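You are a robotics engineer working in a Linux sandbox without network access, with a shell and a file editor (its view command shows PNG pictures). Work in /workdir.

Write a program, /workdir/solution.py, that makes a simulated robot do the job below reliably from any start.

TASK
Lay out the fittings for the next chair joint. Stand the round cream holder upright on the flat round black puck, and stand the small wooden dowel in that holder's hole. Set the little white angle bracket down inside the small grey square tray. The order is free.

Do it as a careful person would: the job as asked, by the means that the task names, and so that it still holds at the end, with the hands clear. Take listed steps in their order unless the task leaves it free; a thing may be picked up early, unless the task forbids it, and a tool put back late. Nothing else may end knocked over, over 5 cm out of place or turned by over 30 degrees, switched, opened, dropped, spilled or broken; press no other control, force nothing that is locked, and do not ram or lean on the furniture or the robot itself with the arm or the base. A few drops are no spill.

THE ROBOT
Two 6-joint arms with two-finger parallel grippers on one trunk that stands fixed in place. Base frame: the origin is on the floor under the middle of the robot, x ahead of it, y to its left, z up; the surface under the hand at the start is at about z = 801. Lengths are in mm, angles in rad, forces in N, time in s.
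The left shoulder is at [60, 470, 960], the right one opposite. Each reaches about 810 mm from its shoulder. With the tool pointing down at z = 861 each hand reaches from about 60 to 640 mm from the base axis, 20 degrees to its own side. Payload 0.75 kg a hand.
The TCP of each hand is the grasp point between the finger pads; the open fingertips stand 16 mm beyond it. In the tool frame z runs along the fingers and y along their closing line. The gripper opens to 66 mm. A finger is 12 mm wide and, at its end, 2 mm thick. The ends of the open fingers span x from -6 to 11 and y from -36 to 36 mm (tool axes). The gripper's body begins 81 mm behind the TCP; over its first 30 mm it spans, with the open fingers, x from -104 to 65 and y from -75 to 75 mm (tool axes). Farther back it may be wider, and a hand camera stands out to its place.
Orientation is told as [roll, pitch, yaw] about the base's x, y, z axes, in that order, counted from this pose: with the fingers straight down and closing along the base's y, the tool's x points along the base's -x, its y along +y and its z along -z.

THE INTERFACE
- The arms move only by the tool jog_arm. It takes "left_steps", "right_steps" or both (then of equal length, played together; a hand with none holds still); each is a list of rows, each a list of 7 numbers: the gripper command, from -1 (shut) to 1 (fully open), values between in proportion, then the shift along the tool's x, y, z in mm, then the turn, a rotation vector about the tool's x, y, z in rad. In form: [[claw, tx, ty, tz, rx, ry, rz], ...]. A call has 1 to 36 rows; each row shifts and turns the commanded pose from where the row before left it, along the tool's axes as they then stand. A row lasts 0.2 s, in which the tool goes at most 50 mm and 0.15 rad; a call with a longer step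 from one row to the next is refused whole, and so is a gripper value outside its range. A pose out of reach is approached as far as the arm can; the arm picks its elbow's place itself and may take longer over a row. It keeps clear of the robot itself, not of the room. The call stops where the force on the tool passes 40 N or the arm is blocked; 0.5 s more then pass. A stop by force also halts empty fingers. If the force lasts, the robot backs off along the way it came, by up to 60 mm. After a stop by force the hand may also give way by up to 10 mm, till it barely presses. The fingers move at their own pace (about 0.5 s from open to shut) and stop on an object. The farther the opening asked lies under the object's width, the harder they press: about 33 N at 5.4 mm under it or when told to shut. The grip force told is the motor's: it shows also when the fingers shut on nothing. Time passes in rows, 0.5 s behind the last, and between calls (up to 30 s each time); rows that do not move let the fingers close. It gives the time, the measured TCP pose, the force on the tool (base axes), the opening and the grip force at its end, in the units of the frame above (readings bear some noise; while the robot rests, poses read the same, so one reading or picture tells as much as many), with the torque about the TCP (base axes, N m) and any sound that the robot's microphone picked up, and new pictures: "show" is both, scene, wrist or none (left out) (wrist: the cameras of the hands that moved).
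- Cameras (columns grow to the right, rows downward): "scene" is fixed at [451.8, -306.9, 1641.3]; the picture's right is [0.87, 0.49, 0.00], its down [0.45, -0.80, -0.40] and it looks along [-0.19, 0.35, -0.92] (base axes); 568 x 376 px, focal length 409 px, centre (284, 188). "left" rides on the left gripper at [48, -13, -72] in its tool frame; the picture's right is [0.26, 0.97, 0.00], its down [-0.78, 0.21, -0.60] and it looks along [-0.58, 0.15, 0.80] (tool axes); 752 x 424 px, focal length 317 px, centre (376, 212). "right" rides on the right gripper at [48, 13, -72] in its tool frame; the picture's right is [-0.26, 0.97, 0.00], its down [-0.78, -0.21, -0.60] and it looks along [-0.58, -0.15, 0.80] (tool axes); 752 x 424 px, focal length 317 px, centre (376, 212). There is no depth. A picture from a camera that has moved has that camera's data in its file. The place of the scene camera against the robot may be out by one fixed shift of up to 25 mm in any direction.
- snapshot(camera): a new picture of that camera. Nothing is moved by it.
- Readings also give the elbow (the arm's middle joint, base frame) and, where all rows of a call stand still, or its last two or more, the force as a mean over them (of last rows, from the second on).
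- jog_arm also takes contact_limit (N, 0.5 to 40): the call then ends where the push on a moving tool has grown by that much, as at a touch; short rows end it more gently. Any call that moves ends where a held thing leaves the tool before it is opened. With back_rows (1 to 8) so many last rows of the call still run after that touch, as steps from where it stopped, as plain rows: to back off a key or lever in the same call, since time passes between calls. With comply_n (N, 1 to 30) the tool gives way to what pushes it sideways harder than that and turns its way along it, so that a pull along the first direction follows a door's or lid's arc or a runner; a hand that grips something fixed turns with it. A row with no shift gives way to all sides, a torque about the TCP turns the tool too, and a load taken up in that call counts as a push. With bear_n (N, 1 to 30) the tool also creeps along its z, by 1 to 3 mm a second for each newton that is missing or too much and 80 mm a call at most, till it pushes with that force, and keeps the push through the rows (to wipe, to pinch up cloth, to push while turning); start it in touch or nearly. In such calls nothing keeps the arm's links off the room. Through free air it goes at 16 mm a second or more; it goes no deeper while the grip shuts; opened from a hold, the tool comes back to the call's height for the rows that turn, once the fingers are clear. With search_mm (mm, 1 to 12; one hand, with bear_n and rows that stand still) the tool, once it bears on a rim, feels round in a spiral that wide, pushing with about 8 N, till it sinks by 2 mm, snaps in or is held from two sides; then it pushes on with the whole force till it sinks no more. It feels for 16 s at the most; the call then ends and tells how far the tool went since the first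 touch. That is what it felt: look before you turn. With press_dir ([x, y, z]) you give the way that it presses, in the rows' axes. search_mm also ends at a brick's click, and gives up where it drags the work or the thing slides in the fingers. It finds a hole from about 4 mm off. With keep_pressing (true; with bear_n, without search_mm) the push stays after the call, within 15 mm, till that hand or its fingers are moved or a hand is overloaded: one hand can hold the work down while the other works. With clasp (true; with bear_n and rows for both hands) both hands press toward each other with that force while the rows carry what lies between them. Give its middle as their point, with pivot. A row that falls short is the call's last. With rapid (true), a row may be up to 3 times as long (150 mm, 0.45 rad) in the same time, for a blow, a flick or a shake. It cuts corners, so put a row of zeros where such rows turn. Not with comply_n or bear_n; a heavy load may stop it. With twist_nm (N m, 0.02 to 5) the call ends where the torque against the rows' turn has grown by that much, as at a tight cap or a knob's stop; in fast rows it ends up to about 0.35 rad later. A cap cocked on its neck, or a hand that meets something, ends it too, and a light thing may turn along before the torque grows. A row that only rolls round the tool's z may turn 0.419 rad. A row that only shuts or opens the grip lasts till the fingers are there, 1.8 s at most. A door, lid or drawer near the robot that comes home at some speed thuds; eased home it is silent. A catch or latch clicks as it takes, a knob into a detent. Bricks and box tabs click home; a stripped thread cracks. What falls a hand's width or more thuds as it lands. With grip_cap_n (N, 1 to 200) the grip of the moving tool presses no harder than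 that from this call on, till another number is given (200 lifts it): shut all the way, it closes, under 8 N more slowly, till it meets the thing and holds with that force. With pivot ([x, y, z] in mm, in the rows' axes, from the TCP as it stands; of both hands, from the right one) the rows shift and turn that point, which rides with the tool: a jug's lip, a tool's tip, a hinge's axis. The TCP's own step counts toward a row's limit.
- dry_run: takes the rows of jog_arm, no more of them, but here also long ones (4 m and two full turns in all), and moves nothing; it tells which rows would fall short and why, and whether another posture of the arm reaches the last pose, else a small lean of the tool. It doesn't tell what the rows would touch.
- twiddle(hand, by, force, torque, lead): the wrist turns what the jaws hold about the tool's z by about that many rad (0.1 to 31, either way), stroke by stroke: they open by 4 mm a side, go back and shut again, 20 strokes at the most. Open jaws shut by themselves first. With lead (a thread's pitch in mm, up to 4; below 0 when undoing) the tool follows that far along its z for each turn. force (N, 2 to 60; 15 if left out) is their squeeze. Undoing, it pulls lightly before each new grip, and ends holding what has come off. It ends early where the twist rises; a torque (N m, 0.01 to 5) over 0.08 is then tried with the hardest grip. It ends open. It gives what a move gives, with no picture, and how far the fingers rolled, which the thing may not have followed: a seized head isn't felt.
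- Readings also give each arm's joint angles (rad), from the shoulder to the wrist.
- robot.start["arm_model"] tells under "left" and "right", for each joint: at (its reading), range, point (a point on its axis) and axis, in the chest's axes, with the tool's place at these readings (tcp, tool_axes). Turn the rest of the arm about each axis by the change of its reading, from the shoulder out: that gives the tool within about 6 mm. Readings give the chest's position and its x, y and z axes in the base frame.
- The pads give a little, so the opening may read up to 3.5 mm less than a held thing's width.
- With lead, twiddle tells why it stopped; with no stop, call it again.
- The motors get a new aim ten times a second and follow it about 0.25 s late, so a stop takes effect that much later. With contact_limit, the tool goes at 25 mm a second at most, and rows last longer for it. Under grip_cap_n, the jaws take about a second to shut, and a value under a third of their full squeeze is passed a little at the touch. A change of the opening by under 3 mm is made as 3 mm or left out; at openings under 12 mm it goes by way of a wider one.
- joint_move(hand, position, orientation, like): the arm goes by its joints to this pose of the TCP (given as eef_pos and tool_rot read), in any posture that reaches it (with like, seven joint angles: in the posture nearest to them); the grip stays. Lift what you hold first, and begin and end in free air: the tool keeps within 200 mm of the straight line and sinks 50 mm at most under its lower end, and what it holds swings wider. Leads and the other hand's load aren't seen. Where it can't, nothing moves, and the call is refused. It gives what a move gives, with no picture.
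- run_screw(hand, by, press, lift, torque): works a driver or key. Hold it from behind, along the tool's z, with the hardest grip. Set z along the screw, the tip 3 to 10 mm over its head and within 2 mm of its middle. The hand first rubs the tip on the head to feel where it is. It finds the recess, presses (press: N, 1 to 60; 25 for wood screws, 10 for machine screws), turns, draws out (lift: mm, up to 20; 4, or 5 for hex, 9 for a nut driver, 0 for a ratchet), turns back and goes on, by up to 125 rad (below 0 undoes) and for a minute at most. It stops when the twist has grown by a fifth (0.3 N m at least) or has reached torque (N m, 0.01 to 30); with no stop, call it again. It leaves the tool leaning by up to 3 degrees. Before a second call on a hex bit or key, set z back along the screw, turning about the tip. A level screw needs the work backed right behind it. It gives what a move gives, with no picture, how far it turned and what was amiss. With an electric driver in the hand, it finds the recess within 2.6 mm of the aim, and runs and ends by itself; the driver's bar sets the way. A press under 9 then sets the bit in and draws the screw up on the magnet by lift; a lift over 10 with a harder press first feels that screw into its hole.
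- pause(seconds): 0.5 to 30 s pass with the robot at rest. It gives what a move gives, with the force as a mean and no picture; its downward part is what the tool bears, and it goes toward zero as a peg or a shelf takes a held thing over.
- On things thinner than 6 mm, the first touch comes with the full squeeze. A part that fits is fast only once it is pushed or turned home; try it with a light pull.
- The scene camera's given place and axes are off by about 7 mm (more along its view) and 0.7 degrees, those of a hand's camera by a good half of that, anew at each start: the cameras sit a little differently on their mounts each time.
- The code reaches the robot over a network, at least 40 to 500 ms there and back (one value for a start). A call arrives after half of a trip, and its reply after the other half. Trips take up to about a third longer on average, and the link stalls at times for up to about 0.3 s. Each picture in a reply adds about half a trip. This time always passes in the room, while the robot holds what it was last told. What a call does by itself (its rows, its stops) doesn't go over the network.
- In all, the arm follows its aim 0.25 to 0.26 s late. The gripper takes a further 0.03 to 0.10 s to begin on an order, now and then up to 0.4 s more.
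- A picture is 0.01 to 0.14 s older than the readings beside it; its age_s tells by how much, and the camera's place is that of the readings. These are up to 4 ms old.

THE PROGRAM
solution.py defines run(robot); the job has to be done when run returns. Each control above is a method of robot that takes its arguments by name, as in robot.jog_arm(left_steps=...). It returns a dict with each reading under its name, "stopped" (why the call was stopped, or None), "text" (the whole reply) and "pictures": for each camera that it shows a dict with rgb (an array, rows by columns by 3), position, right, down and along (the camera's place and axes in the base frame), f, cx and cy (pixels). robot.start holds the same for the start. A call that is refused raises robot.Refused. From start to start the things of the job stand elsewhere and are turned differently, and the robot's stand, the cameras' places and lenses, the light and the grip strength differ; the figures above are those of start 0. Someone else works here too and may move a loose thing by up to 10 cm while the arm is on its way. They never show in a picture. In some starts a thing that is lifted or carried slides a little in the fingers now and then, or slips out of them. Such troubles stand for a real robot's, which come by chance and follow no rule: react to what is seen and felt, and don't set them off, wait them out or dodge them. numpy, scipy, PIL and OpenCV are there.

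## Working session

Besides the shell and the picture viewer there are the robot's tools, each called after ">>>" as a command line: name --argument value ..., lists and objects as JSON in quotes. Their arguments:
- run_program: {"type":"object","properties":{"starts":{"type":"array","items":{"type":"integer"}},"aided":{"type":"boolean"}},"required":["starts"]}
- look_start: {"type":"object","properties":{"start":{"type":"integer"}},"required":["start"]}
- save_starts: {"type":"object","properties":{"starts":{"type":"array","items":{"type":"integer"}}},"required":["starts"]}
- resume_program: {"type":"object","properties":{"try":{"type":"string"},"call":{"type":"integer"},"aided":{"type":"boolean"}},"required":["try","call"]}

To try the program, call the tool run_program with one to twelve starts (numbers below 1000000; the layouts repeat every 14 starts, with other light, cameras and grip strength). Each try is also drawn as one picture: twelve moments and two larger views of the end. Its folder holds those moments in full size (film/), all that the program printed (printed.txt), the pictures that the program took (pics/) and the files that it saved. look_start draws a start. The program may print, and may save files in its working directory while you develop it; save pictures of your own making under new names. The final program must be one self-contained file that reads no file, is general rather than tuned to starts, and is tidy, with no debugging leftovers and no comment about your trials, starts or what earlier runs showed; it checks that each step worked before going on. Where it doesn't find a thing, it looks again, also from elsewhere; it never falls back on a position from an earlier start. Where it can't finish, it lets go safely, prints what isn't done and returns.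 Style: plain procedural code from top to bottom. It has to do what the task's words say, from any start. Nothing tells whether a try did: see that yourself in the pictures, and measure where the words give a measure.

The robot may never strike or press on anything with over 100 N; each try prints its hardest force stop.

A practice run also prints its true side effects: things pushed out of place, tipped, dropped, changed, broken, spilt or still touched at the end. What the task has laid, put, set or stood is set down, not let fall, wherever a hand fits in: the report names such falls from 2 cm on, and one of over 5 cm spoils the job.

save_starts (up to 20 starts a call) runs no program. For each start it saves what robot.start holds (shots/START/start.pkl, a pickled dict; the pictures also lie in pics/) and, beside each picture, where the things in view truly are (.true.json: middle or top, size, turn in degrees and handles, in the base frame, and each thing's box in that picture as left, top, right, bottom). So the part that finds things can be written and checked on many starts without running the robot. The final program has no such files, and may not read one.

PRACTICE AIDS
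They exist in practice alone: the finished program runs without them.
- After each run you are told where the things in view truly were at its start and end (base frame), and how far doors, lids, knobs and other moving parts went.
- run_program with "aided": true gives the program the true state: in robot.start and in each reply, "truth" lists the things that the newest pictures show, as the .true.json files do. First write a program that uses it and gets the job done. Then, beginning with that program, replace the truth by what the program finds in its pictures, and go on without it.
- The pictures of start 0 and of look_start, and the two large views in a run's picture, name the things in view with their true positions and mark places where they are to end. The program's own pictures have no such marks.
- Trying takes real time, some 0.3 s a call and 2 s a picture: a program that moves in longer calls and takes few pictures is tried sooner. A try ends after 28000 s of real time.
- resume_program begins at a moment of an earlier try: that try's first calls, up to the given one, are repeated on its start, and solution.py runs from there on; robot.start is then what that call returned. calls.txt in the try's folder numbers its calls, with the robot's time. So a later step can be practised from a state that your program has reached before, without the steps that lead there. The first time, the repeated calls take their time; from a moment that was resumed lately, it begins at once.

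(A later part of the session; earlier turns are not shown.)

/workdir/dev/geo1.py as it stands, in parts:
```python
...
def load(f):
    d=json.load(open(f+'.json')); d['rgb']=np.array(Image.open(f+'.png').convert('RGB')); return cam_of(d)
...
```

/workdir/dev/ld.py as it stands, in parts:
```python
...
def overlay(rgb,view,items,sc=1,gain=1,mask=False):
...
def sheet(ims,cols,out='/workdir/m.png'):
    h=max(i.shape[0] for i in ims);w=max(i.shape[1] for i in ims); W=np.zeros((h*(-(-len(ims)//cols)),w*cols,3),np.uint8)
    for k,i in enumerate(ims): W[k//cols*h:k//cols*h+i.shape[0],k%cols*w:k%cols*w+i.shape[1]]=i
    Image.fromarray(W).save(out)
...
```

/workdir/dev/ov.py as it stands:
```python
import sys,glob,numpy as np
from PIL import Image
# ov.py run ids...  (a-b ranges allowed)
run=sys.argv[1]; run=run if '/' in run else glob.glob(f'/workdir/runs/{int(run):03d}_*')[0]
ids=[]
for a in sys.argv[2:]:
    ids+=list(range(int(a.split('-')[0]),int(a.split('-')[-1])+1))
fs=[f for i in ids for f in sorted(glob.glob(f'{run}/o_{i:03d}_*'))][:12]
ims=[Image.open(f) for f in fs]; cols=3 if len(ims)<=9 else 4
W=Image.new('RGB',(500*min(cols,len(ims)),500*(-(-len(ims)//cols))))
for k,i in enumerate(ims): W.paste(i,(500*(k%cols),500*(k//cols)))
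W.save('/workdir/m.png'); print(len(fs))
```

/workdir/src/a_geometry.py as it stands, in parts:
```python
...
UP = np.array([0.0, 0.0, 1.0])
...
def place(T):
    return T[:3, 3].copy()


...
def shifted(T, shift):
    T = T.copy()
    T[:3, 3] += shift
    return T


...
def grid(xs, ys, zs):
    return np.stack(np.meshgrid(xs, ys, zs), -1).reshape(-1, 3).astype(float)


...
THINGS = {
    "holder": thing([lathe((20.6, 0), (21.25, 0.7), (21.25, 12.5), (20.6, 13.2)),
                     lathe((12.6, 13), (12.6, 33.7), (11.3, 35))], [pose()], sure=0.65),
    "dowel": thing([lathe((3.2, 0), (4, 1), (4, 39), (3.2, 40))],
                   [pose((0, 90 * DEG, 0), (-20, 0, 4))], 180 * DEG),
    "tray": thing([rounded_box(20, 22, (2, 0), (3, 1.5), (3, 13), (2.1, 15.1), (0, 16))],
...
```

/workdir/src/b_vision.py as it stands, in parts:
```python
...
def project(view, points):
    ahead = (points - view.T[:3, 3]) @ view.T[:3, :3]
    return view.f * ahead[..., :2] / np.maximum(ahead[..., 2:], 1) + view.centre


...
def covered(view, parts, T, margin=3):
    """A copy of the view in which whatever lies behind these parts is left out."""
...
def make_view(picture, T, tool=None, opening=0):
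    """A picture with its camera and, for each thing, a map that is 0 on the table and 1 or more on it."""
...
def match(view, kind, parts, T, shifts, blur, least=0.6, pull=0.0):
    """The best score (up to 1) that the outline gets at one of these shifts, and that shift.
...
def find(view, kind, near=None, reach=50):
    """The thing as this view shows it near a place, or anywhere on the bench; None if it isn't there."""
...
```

>>> run_program --starts '[0]' --aided true

```text
start 0: the program ran to its end; ended at 621 s after 384 calls; force stops 0; side effects: none; picture: runs/012_start0/film.png
truly, at the start (base frame, mm): dowel holder 1 middle [322.0, 64.0, 819.0], turned -50.0 degrees; locating puck middle [520.0, -93.0, 808.0], turned -9.0 degrees; wooden dowel middle [380.0, 150.0, 805.0], turned -90.0 degrees; hole of dowel holder 1 top [322.0, 64.0, 815.0], turned -50.0 degrees; seat bracket middle [362.0, -256.0, 812.0], turned -108.0 degrees; bracket nest top [441.0, -238.0, 806.0], turned -15.0 degrees; bracket tray middle [441.0, -238.0, 809.0], turned -15.0 degrees
truly, at the end (base frame, mm): dowel holder 1 middle [322.0, 58.0, 819.0], turned -54.0 degrees; locating puck middle [520.0, -93.0, 808.0], turned -9.0 degrees; wooden dowel middle [322.0, 59.0, 835.0], turned 5.0 degrees; hole of dowel holder 1 top [322.0, 58.0, 815.0], turned -54.0 degrees; seat bracket middle [362.0, -256.0, 812.0], turned -108.0 degrees; bracket nest top [441.0, -238.0, 806.0], turned -15.0 degrees; short stop block middle [535.0, 638.0, 980.0], turned -110.0 degrees; bracket tray middle [441.0, -238.0, 809.0], turned -15.0 degrees; taped riser block middle [552.0, 562.0, 881.0], turned -90.0 degrees; long spacer block middle [520.0, -536.0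, 825.0], turned -90.0 degrees
 t=570 l  7 p [321.4  65.4 857.7] F [ 0.1  0.  -9.9] w 24.4  move<pick
< pick = left
> put left holder
> come_beside left holder
   #353 t=572 l  5 p [294.1 101.4 858.8] F [ 11.  -12.3  -7.2] w 24.4  travel<come_beside<put
   #354 t=574 l  2 p [293.7 100.3 858.7] F [ 13.5 -11.1  -5.6] w 24.4  move<travel<come_beside
  fit #355 holder 0.89 | [ 0.3  0.6 -1. ][-0.4  0.5  0.1] come_beside<put
       holder [292.3  99.3 839.6] true [291.  98. 840.] err [ 1.3  1.3 -0.4]
  find #355 left puck 0.0s NONE spot<come_beside<put
  find #355 left puck 0.2s 0.67 way 0 [218.7 148.2 834.7] tilt [-1.2 -2.2 -0. ] true [520. -93. 808.] err [-301.3  241.2   26.7] spot<come_beside<put
   #356 t=577 l  7 p [292.7 102.2 901.2] F [ -0.3   0.4 -10.1] w 24.4  move<travel<come_beside
   #357 t=580 l  9 p [207.  207.9 904. ] F [  9.4 -11.   -6.2] w 24.4  travel<come_beside<put
   #358 t=581 l  2 p [204.4 207.  902.1] F [-8.9  8.3 -0.7] w 24.4  move<travel<come_beside
  fit #359 holder 0.94 | [0.1 0.3 0.2][-0.3  0.1  0.1] come_beside<put
       holder [203.3 206.4 883.1] true [201. 205. 883.] err [2.3 1.4 0.1]
  find #359 left puck 0.0s NONE spot<come_beside<put
  find #359 left puck 0.1s NONE spot<come_beside<put
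  find #360 scene puck 0.1s NONE come_beside<put
Trying again: the puck is not where it was seen.
   #361 t=586 l 12 p [325.1  61.  904.2] F [-10.3  11.8   0.2] w 24.4  travel<let_go
   #362 t=588 l  7 p [324.4  62.  859.9] F [ 3.7 -2.   5.7] w 24.4  move<travel<let_go
   #376 lower [322.9  64.  832.2] 1.9/25.1 2.5/24.9 1.0/22.5 1.1/19.0 1.1/17.9 1.1/15.9 1.1/13.1 0.9/11.2 0.8/8.7 0.9/6.6 2.0/6.6 3.1/6.5 3.2/6.2 2.8/6.0 F [9.3, -7.5, 8.7] let_go
> release left
   #377 t=603 l  1 p [323.7  62.8 838.4] F [-5.8  5.3 -2.9] w 24.4  command<release<let_go
   #378 t=605 l  1 p [323.4  61.8 839.2] F [ 0.6 -2.9  1. ] w 31.4  set_opening<release<let_go
   #379 t=606 l  1 p [323.8  62.7 838.7] F [ 2.2 -1.   0.1] w 49.2  set_opening<release<let_go
   #380 t=609 l  9 p [321.3  62.  874.7] F [  0.   -0.4 -10.8] w 49.2  move<release<let_go
   #381 t=610 l  1 p [321.7  61.8 876.9] F [-1.7  0.5 -8.2] w 65.9  set_opening<release<let_go
   #382 t=613 l 13 p [320.5  62.4 967. ] F [ 0.4 -0.8 -9.1] w 65.9  move<travel<park
   #383 t=620 l 28 p [ 253.5  422.1 1086.2] F [10.4 -2.2  5.9] w 65.9  travel<park
   #384 t=621 l  2 p [ 255.1  422.6 1082. ] F [-6.3  2.  -6.1] w 65.9  move<travel<park
Not done: the holder does not stand on the puck.
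Not done: the bracket is not in the tray.
calls 384 cpu 26
```

```bash
cd /workdir; grep -v "^   #[0-9]* t=" runs/012_start0/printed.txt | head -120 | cut -c1-200
```

```text
  fit #0 fingers 0.99 | [ 3.1  2.  -9.2][-0.1 -0.   0.1] find_mount
  fit #0 fingers 0.97 | [ 0.6 -3.9  0.2][ 0.2  0.2 -0.4] find_mount
> next_job
  find #5 scene holder 0.1s 0.97 way 0 [352.8  51.9 818.5] tilt [-0.  0.  0.] true [322.  64. 819.] err [ 30.8 -12.1  -0.5] survey<next_job
  find #5 scene dowel 0.2s 0.98 way 0 [410.3 135.2 805. ] tilt [-0.  0. -0.] true [380. 150. 805.] err [ 30.3 -14.8  -0. ] survey<next_job
  find #5 scene tray 0.2s 1.00 way 0 [ 470.  -247.6  809. ] tilt [ 0. -0. -0.] true [ 441. -238.  809.] err [29.  -9.6 -0. ] survey<next_job
  find #5 scene bracket 1.1s 0.99 way 0 [ 392.1 -265.3  812. ] tilt [-0.  0. -0.] true [ 362. -256.  812.] err [30.1 -9.3  0. ] survey<next_job
  find #5 scene puck 0.4s 0.96 way 0 [ 548.5 -105.3  808. ] tilt [0. 0. 0.] true [520. -93. 808.] err [ 28.5 -12.3  -0. ] survey<next_job
> inspect holder
  find #8 left holder 0.0s 0.91 way 0 [322.9  66.1 817.4] tilt [-0.6  0.7  0. ] true [322.  64. 819.] err [ 0.9  2.1 -1.6] spot<inspect<next_job
> dowel_in_holder
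< dowel_in_holder = False
> holder_on_puck
< holder_on_puck = False
< next_job = dowel
> pick dowel
  find #11 left dowel 0.1s 1.00 way 0 [379.5 146.  809.2] tilt [0.  1.6 0. ] true [380. 150. 805.] err [-0.5 -4.   4.2] spot<approach<pick
  fit #14 dowel 1.00 | [-1.3  0.2 -1.8][-0.   0.3 -0.1] refine<pick
       dowel [380.8 146.2 808.2] true [380. 150. 805.] err [ 0.8 -3.8  3.2]
  fit #17 dowel 1.00 | [-1.4  0.3 -0.5][ 0.  -0.3 -0.1] refine<pick
       dowel [379.4 146.5 807.7] true [380. 150. 805.] err [-0.6 -3.5  2.7]
   #30 lower [359.2 146.5 812.2] 1.7/22.7 1.8/20.6 0.9/18.7 1.0/17.0 0.7/14.9 0.8/13.3 0.6/12.3 1.0/8.6 1.7/5.5 1.3/5.1 1.2/4.8 1.1/4.7 1.0/4.7 F [-8.9, 13.4, 19.4] pick
< pick = left
> put left dowel
> come_beside left dowel
  fit #38 dowel 0.90 | [ 1.6  1.5 -0.8][-1.1  1.   0. ] come_beside<put
       dowel [354.6 176.2 856.7] true [357. 177. 860.] err [-2.4 -0.8 -3.3]
  find #38 left holder 0.1s 0.84 way 0 [321.6  69.  815.1] tilt [1.3 0.6 0. ] true [322.  64. 819.] err [-0.4  5.  -3.9] spot<come_beside<put
> post_watcher right holder
  find #41 right holder 0.0s 0.88 way 0 [313.8  39.  799.2] tilt [-3.3 -0.6  0. ] true [322.  64. 819.] err [ -8.2 -25.  -19.8] post_watcher<put
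  fit #43 dowel 0.98 #43 holder 0.61 #43 dowel 0.93 #43 holder 0.88 | [1.  1.4 0.8][ 0.8 -0.4  0. ] [-0.2 -3.8 -0.5][ 0.2 -0.   0.5] [ 0.3 -5.5 -1.2][ 0.5  0.1 -0. ] watch<put
       dowel [322.2  68.  867.3] true [323.  68. 870.] err [-0.8 -0.  -2.7]
       holder [322.   63.8 816.7] true [322.  64. 819.] err [-0.  -0.2 -2.3]
   #48 lower [326.2  68.3 880.5] 4.2/6.7 1.5/4.5 1.3/2.2 0.5/1.2 1.9/-0.4 F [-0.7, 1.5, 4.8] put
  fit #49 dowel 0.89 #49 holder 0.50 #49 dowel 0.83 #49 holder 0.81 | [0.8 1.2 0.7][ 0.7 -0.5  0. ] [0.9 2.1 0.8][ 0.1 -0.3  0.8] [ 4.2 -2.8  3.3][ 0.1 -0.8 -0.3] watch<put
       dowel [323.6  63.  860.4] true [324.  61. 862.] err [-0.4  2.  -1.6]
       holder [322.7  65.6 817.5] true [322.  64. 819.] err [ 0.7  1.6 -1.5]
   #56 lower [326.   69.2 856.4] 2.5/21.5 2.3/20.0 1.4/18.3 0.9/17.6 0.7/17.5 1.0/17.4 0.9/17.4 F [-2.0, 0.9, 10.4] put
  fit #58 dowel 0.98 #58 holder 0.65 #58 dowel 0.95 #58 holder 0.88 | [0.2 0.3 0. ][-0.1  0.1  0. ] [-0.2 -0.3 -0.1][0.1 0.1 0.6] [-3.6  4.5 -4.8][ 0.1  0.9 -0.1] watch<put
       dowel [322.7  65.7 865.2] true [323.  64. 867.] err [-0.3  1.7 -1.8]
       holder [322.3  65.1 817.4] true [322.  64. 819.] err [ 0.3  1.1 -1.6]
   #61 lower [325.7  68.5 880.3] 0.7/3.8 0.6/2.4 0.7/0.3 F [-0.1, -0.5, 5.2] put
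  fit #62 dowel 0.93 #62 holder 0.57 #62 dowel 0.88 #62 holder 0.88 | [0.3 0.5 0.3][-0.2  0.1  0. ] [ 0.3  0.1 -0.4][-0.1 -0.1  0.3] [-0.5  1.1 -1.4][-0.   0.3 -0. ] watch<put
       dowel [322.2  65.1 861.1] true [322.  63. 863.] err [ 0.2  2.1 -1.9]
       holder [322.7  65.2 817. ] true [322.  64. 819.] err [ 0.7  1.2 -2. ]
   #68 lower [325.6  68.2 855.7] 0.9/21.6 1.0/19.4 1.1/18.3 1.8/18.3 2.0/18.2 1.9/18.2 F [6.2, -2.3, 8.3] put
  fit #71 dowel 0.98 #71 holder 0.52 #71 dowel 0.94 #71 holder 0.86 | [-0.  -0.  -0.2][-0.2  0.1 -0. ] [-0.4 -0.4  0.8][-0.   0.1  0.7] [ 0.5 -1.8  1. ][ 0.2  0.5 -0.2] watch<put
       dowel [322.7  64.9 868.4] true [323.  63. 870.] err [-0.3  1.9 -1.6]
       holder [322.2  64.8 817.8] true [322.  64. 819.] err [ 0.2  0.8 -1.2]
   #77 lower [325.5  67.8 880.6] 0.5/6.9 0.5/5.0 0.3/4.4 0.9/1.6 1.7/1.1 1.0/-1.0 F [1.7, 0.1, 4.2] put
  fit #78 dowel 0.86 #78 holder 0.53 #78 dowel 0.84 #78 holder 0.85 | [ 0.4  0.7 -1.5][ 0.1 -0.1  0. ] [ 0.6  1.  -0.1][-0.2 -0.1  1.1] [ 0.8  0.7 -0.4][ 0.3 -0.1 -0.2] watch<put
       dowel [323.8  65.  858.5] true [323.  62. 862.] err [ 0.8  3.  -3.5]
       holder [323.   65.9 817.6] true [322.  64. 819.] err [ 1.   1.9 -1.4]
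   #90 lower [325.5  68.3 857.9] 1.0/20.7 0.8/19.6 0.7/18.1 0.7/16.1 1.1/13.8 1.0/11.1 1.4/7.6 1.1/5.9 1.2/5.0 1.1/3.8 0.5/2.4 0.8/-0.9 F [5.2, -2.8, 3.6] put
> release left
> next_job
  find #102 scene holder 0.1s 0.97 way 0 [324.4  64.3 818.5] tilt [-0. -0. -0.] true [322.  63. 819.] err [ 2.4  1.3 -0.5] survey<next_job
  find #102 scene dowel 0.1s NONE survey<next_job
  find #102 scene tray 0.1s 1.00 way 0 [ 441.4 -234.7  809. ] tilt [ 0. -0. -0.] true [ 441. -238.  809.] err [ 0.4  3.3 -0. ] survey<next_job
  find #102 scene bracket 0.7s 0.99 way 0 [ 363.5 -252.5  812. ] tilt [-0.  0. -0.] true [ 362. -256.  812.] err [1.5 3.5 0. ] survey<next_job
  find #102 scene puck 0.3s 0.96 way 0 [519.8 -92.4 808. ] tilt [0. 0. 0.] true [520. -93. 808.] err [-0.2  0.6  0. ] survey<next_job
> inspect holder
  find #105 left holder 0.1s 0.90 way 0 [323.2  66.4 817.8] tilt [-0.6  0.3  0. ] true [322.  63. 819.] err [ 1.2  3.4 -1.2] spot<inspect<next_job
> dowel_in_holder
< dowel_in_holder = True
> holder_on_puck
< holder_on_puck = False
< next_job = holder
> pick holder
  find #108 left holder 0.1s 0.91 way 0 [325.3  66.3 819.7] tilt [ 0.1  0.3 -0. ] true [322.  63. 819.] err [3.3 3.3 0.7] spot<approach<pick
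  fit #112 holder 0.90 | [-0.7 -0.3 -0.3][-0.5  0.3  4.4] refine<pick
       holder [324.9  65.9 819.3] true [322.  63. 819.] err [2.9 2.9 0.3]
  fit #115 holder 0.91 | [-1.8 -0.6  0.6][-0.8  0.2 -0.5] refine<pick
       holder [323.3  65.7 819.5] true [322.  63. 819.] err [1.3 2.7 0.5]
   #121 lower [324.8  67.9 837.6] 3.9/10.5 1.6/9.9 0.3/7.6 0.1/6.0 0.2/4.3 0.8/0.7 F [-3.1, 2.8, 3.9] pick
< pick = left
> put left holder
> come_beside left holder
  fit #128 holder 0.87 | [0.2 0.1 0.1][-1.1  0.1  0. ] come_beside<put
       holder [299.6 108.5 839.5] true [298. 107. 839.] err [1.6 1.5 0.5]
  find #128 left puck 0.0s NONE spot<come_beside<put
  find #128 left puck 0.2s 0.64 way 0 [225.  171.6 835.3] tilt [-0.5 -1.1  0. ] true [520. -93. 808.] err [-295.   264.6   27.3] spot<come_beside<put
  fit #132 holder 0.93 | [-0.2 -0.  -0.3][-0.6 -0.   0.1] come_beside<put
       holder [209.4 225.  886.1] true [207. 223. 885.] err [2.4 2.  1.1]
  find #132 left puck 0.0s NONE spot<come_beside<put
  find #132 left puck 0.1s NONE spot<come_beside<put
  find #133 scene puck 0.1s NONE come_beside<put
Trying again: the puck is not where it was seen.
   #150 lower [323.4  68.7 832.2] 1.3/24.7 1.6/22.9 1.6/22.1 1.5/18.2 0.6/17.8 0.6/16.1 0.4/14.3 0.4/11.4 0.6/9.6 1.0/8.1 1.0/6.1 1.3/5.6 1.8/5.4 2.0/5.1 2.0/5.1 F [4.8, 0.2, 11.5] let_go
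> release left
> next_job
  find #159 scene holder 0.1s 0.97 way 0 [323.5  65.5 818.5] tilt [-0. -0. -0.] true [322.  63. 819.] err [ 1.5  2.5 -0.5] survey<next_job
  find #159 scene dowel 0.1s NONE survey<next_job
  find #159 scene tray 0.2s 1.00 way 0 [ 440.9 -232.6  809. ] tilt [ 0. -0. -0.] true [ 441. -238.  809.] err [-0.1  5.4 -0. ] survey<next_job
  find #159 scene bracket 0.9s 0.99 way 0 [ 363.1 -250.4  812. ] tilt [-0.  0. -0.] true [ 362. -256.  812.] err [ 1.1  5.6 -0. ] survey<next_job
  find #159 scene puck 0.4s 0.96 way 0 [519.4 -90.3 808. ] tilt [0. 0. 0.] true [520. -93. 808.] err [-0.6  2.7 -0. ] survey<next_job
> inspect holder
  find #162 left holder 0.1s 0.88 way 0 [323.1  65.8 817.9] tilt [-1.3  1.2  0. ] true [322.  63. 819.] err [ 1.1  2.8 -1.1] spot<inspect<next_job
> dowel_in_holder
< dowel_in_holder = True
> holder_on_puck
< holder_on_puck = False
< next_job = holder
> pick holder
  find #165 left holder 0.1s 0.90 way 0 [325.1  65.9 819.6] tilt [-0.8  0.7 -0. ] true [322.  63. 819.] err [3.1 2.9 0.6] spot<approach<pick
  fit #168 holder 0.83 | [-1.7 -2.3 -1.2][-0.   0.4 -1.1] refine<pick
       holder [324.4  64.6 817.1] true [322.  63. 819.] err [ 2.4  1.6 -1.9]
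  fit #171 holder 0.92 | [-0.8  0.8  2.2][-0.3 -0.4 -1.5] refine<pick
       holder [324.   65.5 819.1] true [322.  63. 819.] err [2.  2.5 0.1]
   #179 lower [325.4  67.3 837.3] 4.4/11.4 2.1/9.6 1.9/9.7 2.6/8.6 1.0/5.8 1.5/3.3 2.0/1.2 1.7/-2.3 F [-13.4, 11.8, 2.8] pick
< pick = left
> put left holder
> come_beside left holder
  fit #187 holder 0.82 | [-0.1  0.4  2.4][-0.3  0.2  0. ] come_beside<put
       holder [301.5 107.1 839.5] true [300. 106. 840.] err [ 1.5  1.1 -0.5]
  find #187 left puck 0.0s NONE spot<come_beside<put
  find #187 left puck 0.2s NONE spot<come_beside<put
  find #188 scene puck 0.1s NONE come_beside<put
Trying again: the puck is not where it was seen.
   #204 lower [323.3  66.9 828.5] 1.7/25.6 1.8/24.8 0.6/22.2 0.9/20.8 0.6/18.7 0.6/16.4 0.7/15.0 0.8/11.7 0.9/8.7 1.3/6.4 1.1/6.4 0.3/5.9 0.5/5.8 1.0/5.6 F [-8.9, 10.9, 12.8] let_go
```

```bash
cd /workdir; python3 dev/ov.py 12 43 49 62 78 105 128
```

```text
12
```

View /workdir/m.png

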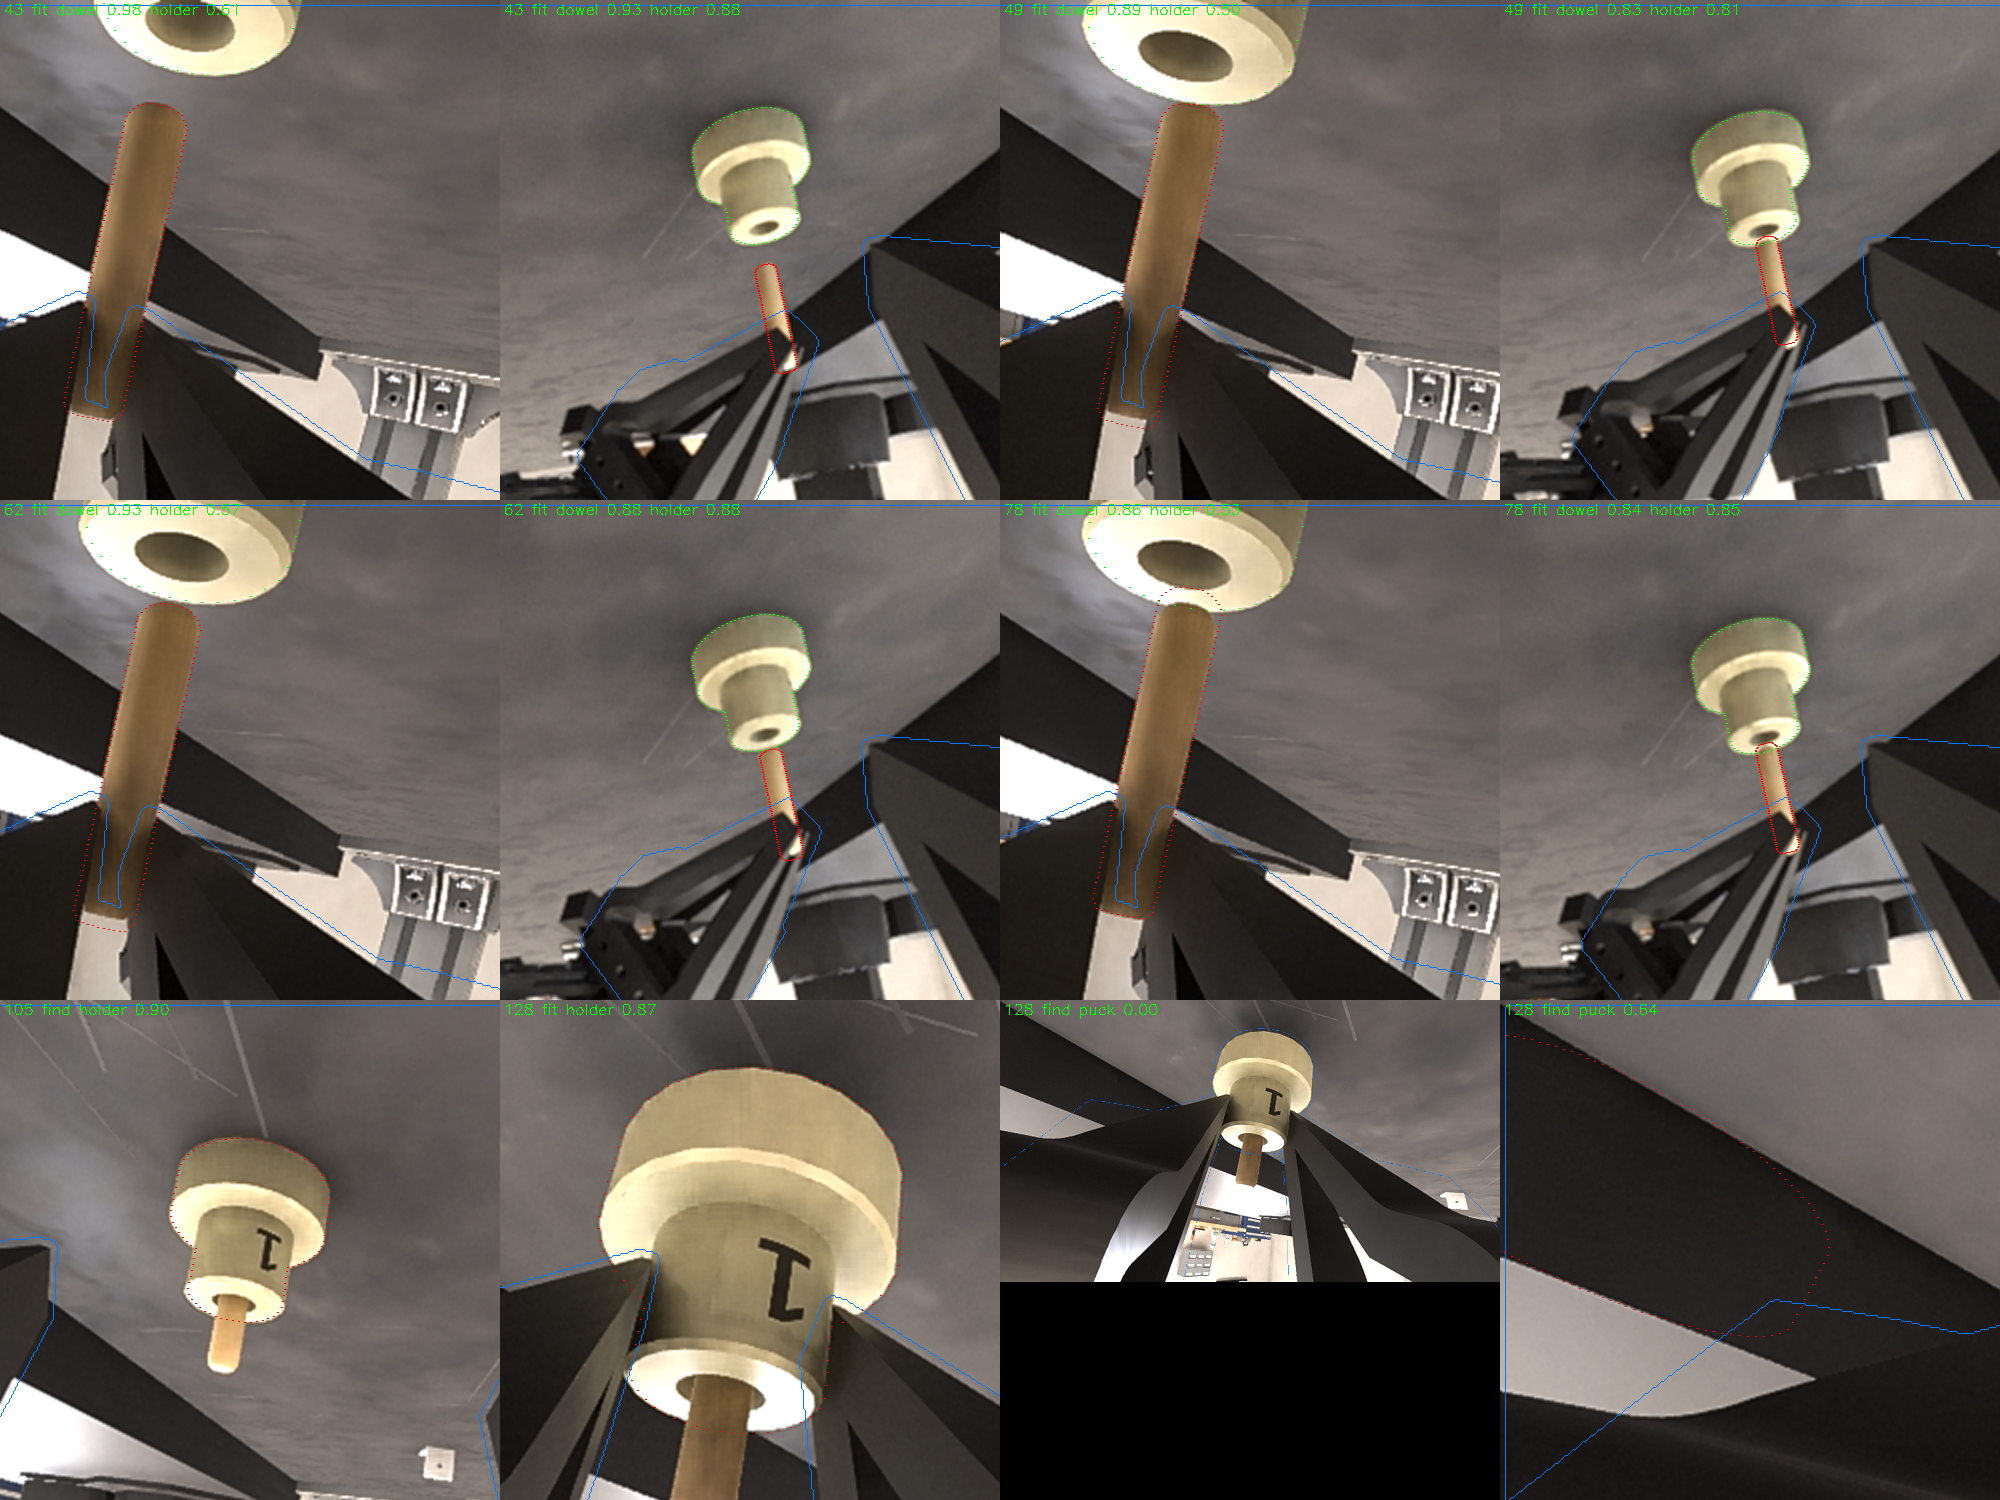

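```bash
cd /workdir/dev; cat >> ld.py <<'EOF'
def rundir(n): return glob.glob(f'/workdir/runs/{int(n):03d}_*')[0] if str(n).isdigit() else '/workdir/runs/'+n
def entries(n): return pickle.load(open(rundir(n)+'/log.pkl','rb'))
def view_of(n,e):
    rgb=np.array(Image.open(f"{rundir(n)}/pics/{e['call']:03d}_{e['cam']}.png").convert('RGB'))
    p=dict(rgb=rgb,f=e['f'],cx=e['centre'][0]+.5,cy=e['centre'][1]+.5)
    v=make_view(p,e['T'],e['tool'],e['opening']); v.rgb=rgb; return v
def entry(n,call,cam=None): return [e for e in entries(n) if e['call']==call and cam in(None,e['cam'])][0]
def crop(im,view,point,sc,size=400):
    u=((project(view,np.array(point,float))+.5)*sc).astype(int).clip(0,[im.shape[1],im.shape[0]]); h=size//2
    return np.pad(im,((h,h),(h,h),(0,0)))[u[1]:u[1]+size,u[0]:u[0]+size].copy()
def heat(m): return cv2.applyColorMap(np.clip(m*64+64,0,255).astype(np.uint8),cv2.COLORMAP_TURBO)[...,::-1]
EOF
cat > d1.py <<'EOF'
from ld import *
e=entry(12,105); v=view_of(12,e); f=find(v,'holder',place(e['at']['holder']))
v2=covered(v,THINGS['holder'].parts,f.T,2); under=shifted(f.T,UP*-14); a=np.arange(-20,20.1,.8)
sc,sh=match(v2,'puck',THINGS['puck'].parts,under,grid(a,a,[0]),1.3,least=.3); print(sc,sh)
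ims=[crop(overlay(x,v2,[(THINGS['puck'].parts,shifted(under,sh),(255,0,0))],sc=2,mask=True),v,place(f.T),2) for x in (v.rgb,heat(v.maps['puck']))]
e=entry(8,8); v=view_of(8,e) if 0 else None
for call,cam in ((62,'left'),(62,'right')):
    e=entry(12,call,cam); v=view_of(12,e); c=place(e['at']['holder'])+UP*45
    if cam=='right': c=c+[-8,-25,-20]
    r,g,b=np.moveaxis(cv2.GaussianBlur(v.rgb.astype(np.float32),(0,0),.8),2,0)
    for x in (v.rgb,heat(v.maps['dowel']),heat((r-g)/(r+g+b+30)*25)): ims.append(crop(overlay(x,v,[],sc=2),v,c,2))
sheet(ims,4)
EOF
python3 d1.py
```

```text
Traceback (most recent call last):
  File "/workdir/dev/d1.py", line 2, in <module>
    e=entry(12,105); v=view_of(12,e); f=find(v,'holder',place(e['at']['holder']))
                       ~~~~~~~^^^^^^
  File "/workdir/dev/ld.py", line 26, in view_of
    rgb=np.array(Image.open(f"{rundir(n)}/pics/{e['call']:03d}_{e['cam']}.png").convert('RGB'))
                 ~~~~~~~~~~^^^^^^^^^^^^^^^^^^^^^^^^^^^^^^^^^^^^^^^^^^^^^^^^^^^^
FileNotFoundError: [Errno 2] No such file or directory: '/workdir/runs/012_start0/pics/105_left.png'
```

View /workdir/m.png

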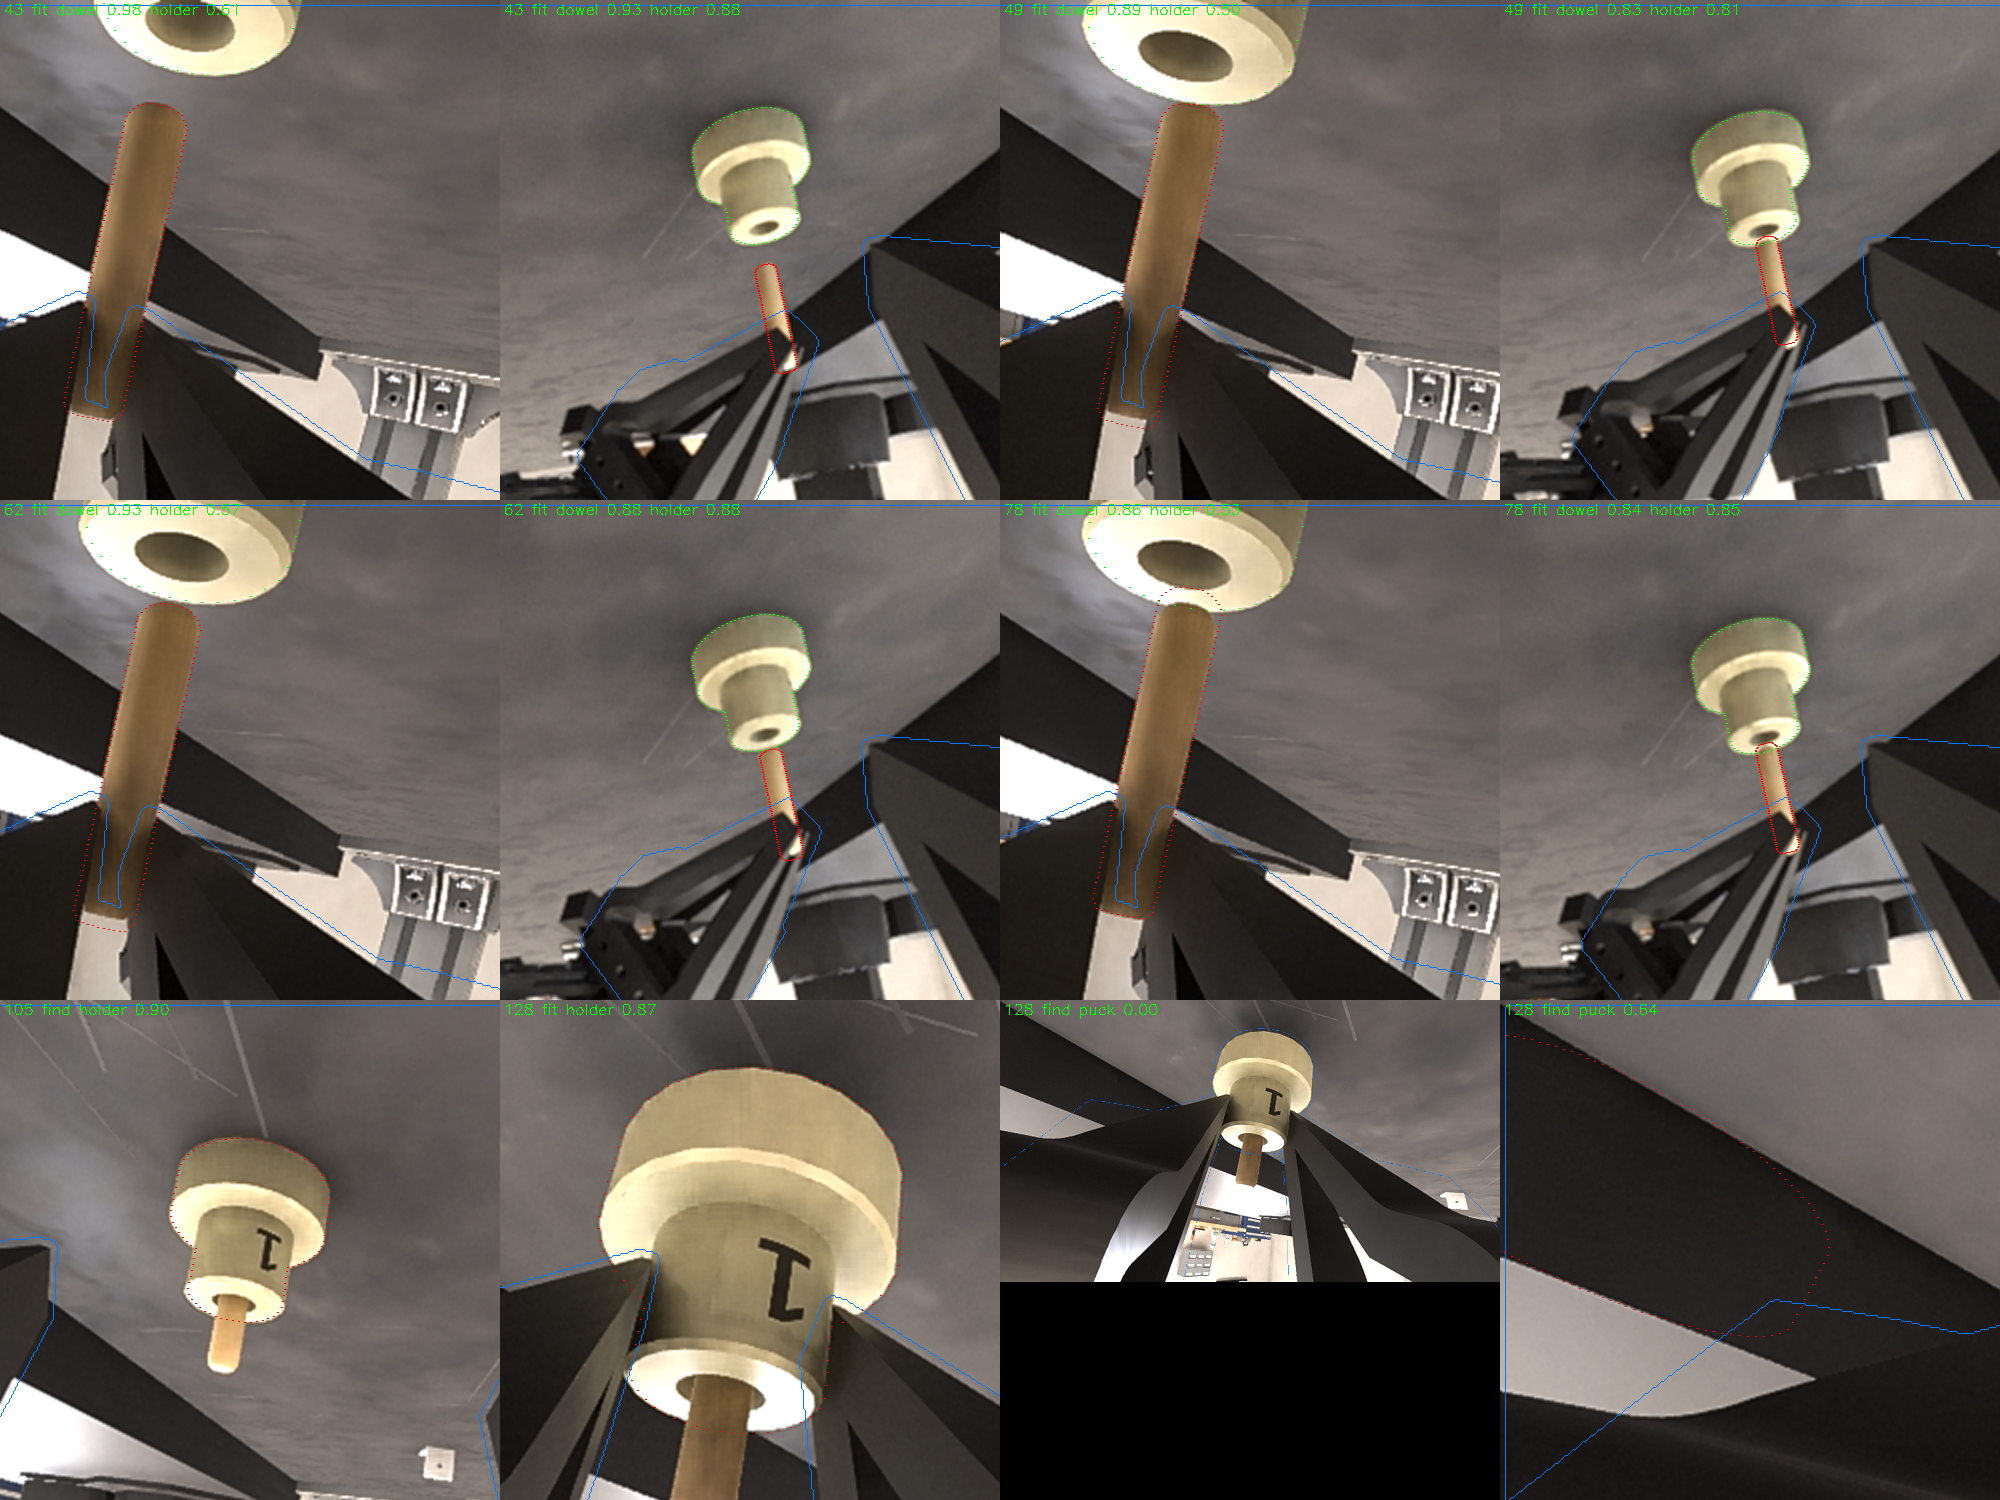

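```bash
cd /workdir; ls runs/012_start0/pics | grep png | tr '\n' ' '; python3 -c "
import pickle
print([(e['call'],e['cam']) for e in pickle.load(open('runs/012_start0/log.pkl','rb'))][:30])" 2>&1 | tail -1; du -sh runs/012_start0; df -h /workdir | tail -1
```

```text
000_left.png 000_right.png 000_scene.png 007_scene.png 011_left.png 015_left.png 019_left.png 023_left.png 049_left.png 053_right.png 056_left.png 056_right.png 063_left.png 063_right.png 074_left.png 074_right.png 078_left.png 078_right.png 089_left.png 089_right.png 097_left.png 097_right.png 126_scene.png 130_left.png 133_left.png 138_left.png 141_left.png 156_left.png 160_left.png 161_scene.png 190_scene.png 193_left.png 197_left.png 200_left.png 203_left.png 220_left.png 221_scene.png 248_scene.png 251_left.png 254_left.png 258_left.png 261_left.png 278_left.png 282_left.png 283_scene.png 308_scene.png 311_left.png 314_left.png 319_left.png 322_left.png 338_left.png 343_left.png 344_scene.png 370_scene.png 373_left.png 376_left.png 379_left.png 382_left.png 397_left.png 401_left.png 402_scene.png [(5, 'scene'), (8, 'left'), (11, 'left'), (14, 'left'), (17, 'left'), (38, 'left'), (41, 'right'), (43, 'left'), (43, 'right'), (49, 'left'), (49, 'right'), (58, 'left'), (58, 'right'), (62, 'left'), (62, 'right'), (71, 'left'), (71, 'right'), (78, 'left'), (78, 'right'), (102, 'scene'), (105, 'left'), (108, 'left'), (112, 'left'), (115, 'left'), (128, 'left'), (132, 'left'), (133, 'scene'), (159, 'scene'), (162, 'left'), (165, 'left')]
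40M	runs/012_start0
/dev/vda        252G  1.9G   80G   3% /
```

```bash
cd /workdir/dev; python3 - <<'EOF'
s=open('ld.py').read()
s=s.replace("def entries(n): return pickle.load(open(rundir(n)+'/log.pkl','rb'))","""def entries(n):
    L=pickle.load(open(rundir(n)+'/log.pkl','rb'))
    for c in ('scene','left','right'):
        fs=sorted(glob.glob(rundir(n)+f'/pics/*_{c}.png'),key=lambda f:int(f.split('/')[-1].split('_')[0]))[1:]
        for e,f in zip([e for e in L if e['cam']==c],fs): e['file']=f
    return [e for e in L if 'file' in e]""")
s=s.replace('''f"{rundir(n)}/pics/{e['call']:03d}_{e['cam']}.png"''',"e['file']")
open('ld.py','w').write(s)
EOF
python3 d1.py
```

```text
0.67158186 [ -4.8 -14.4   0. ]
```

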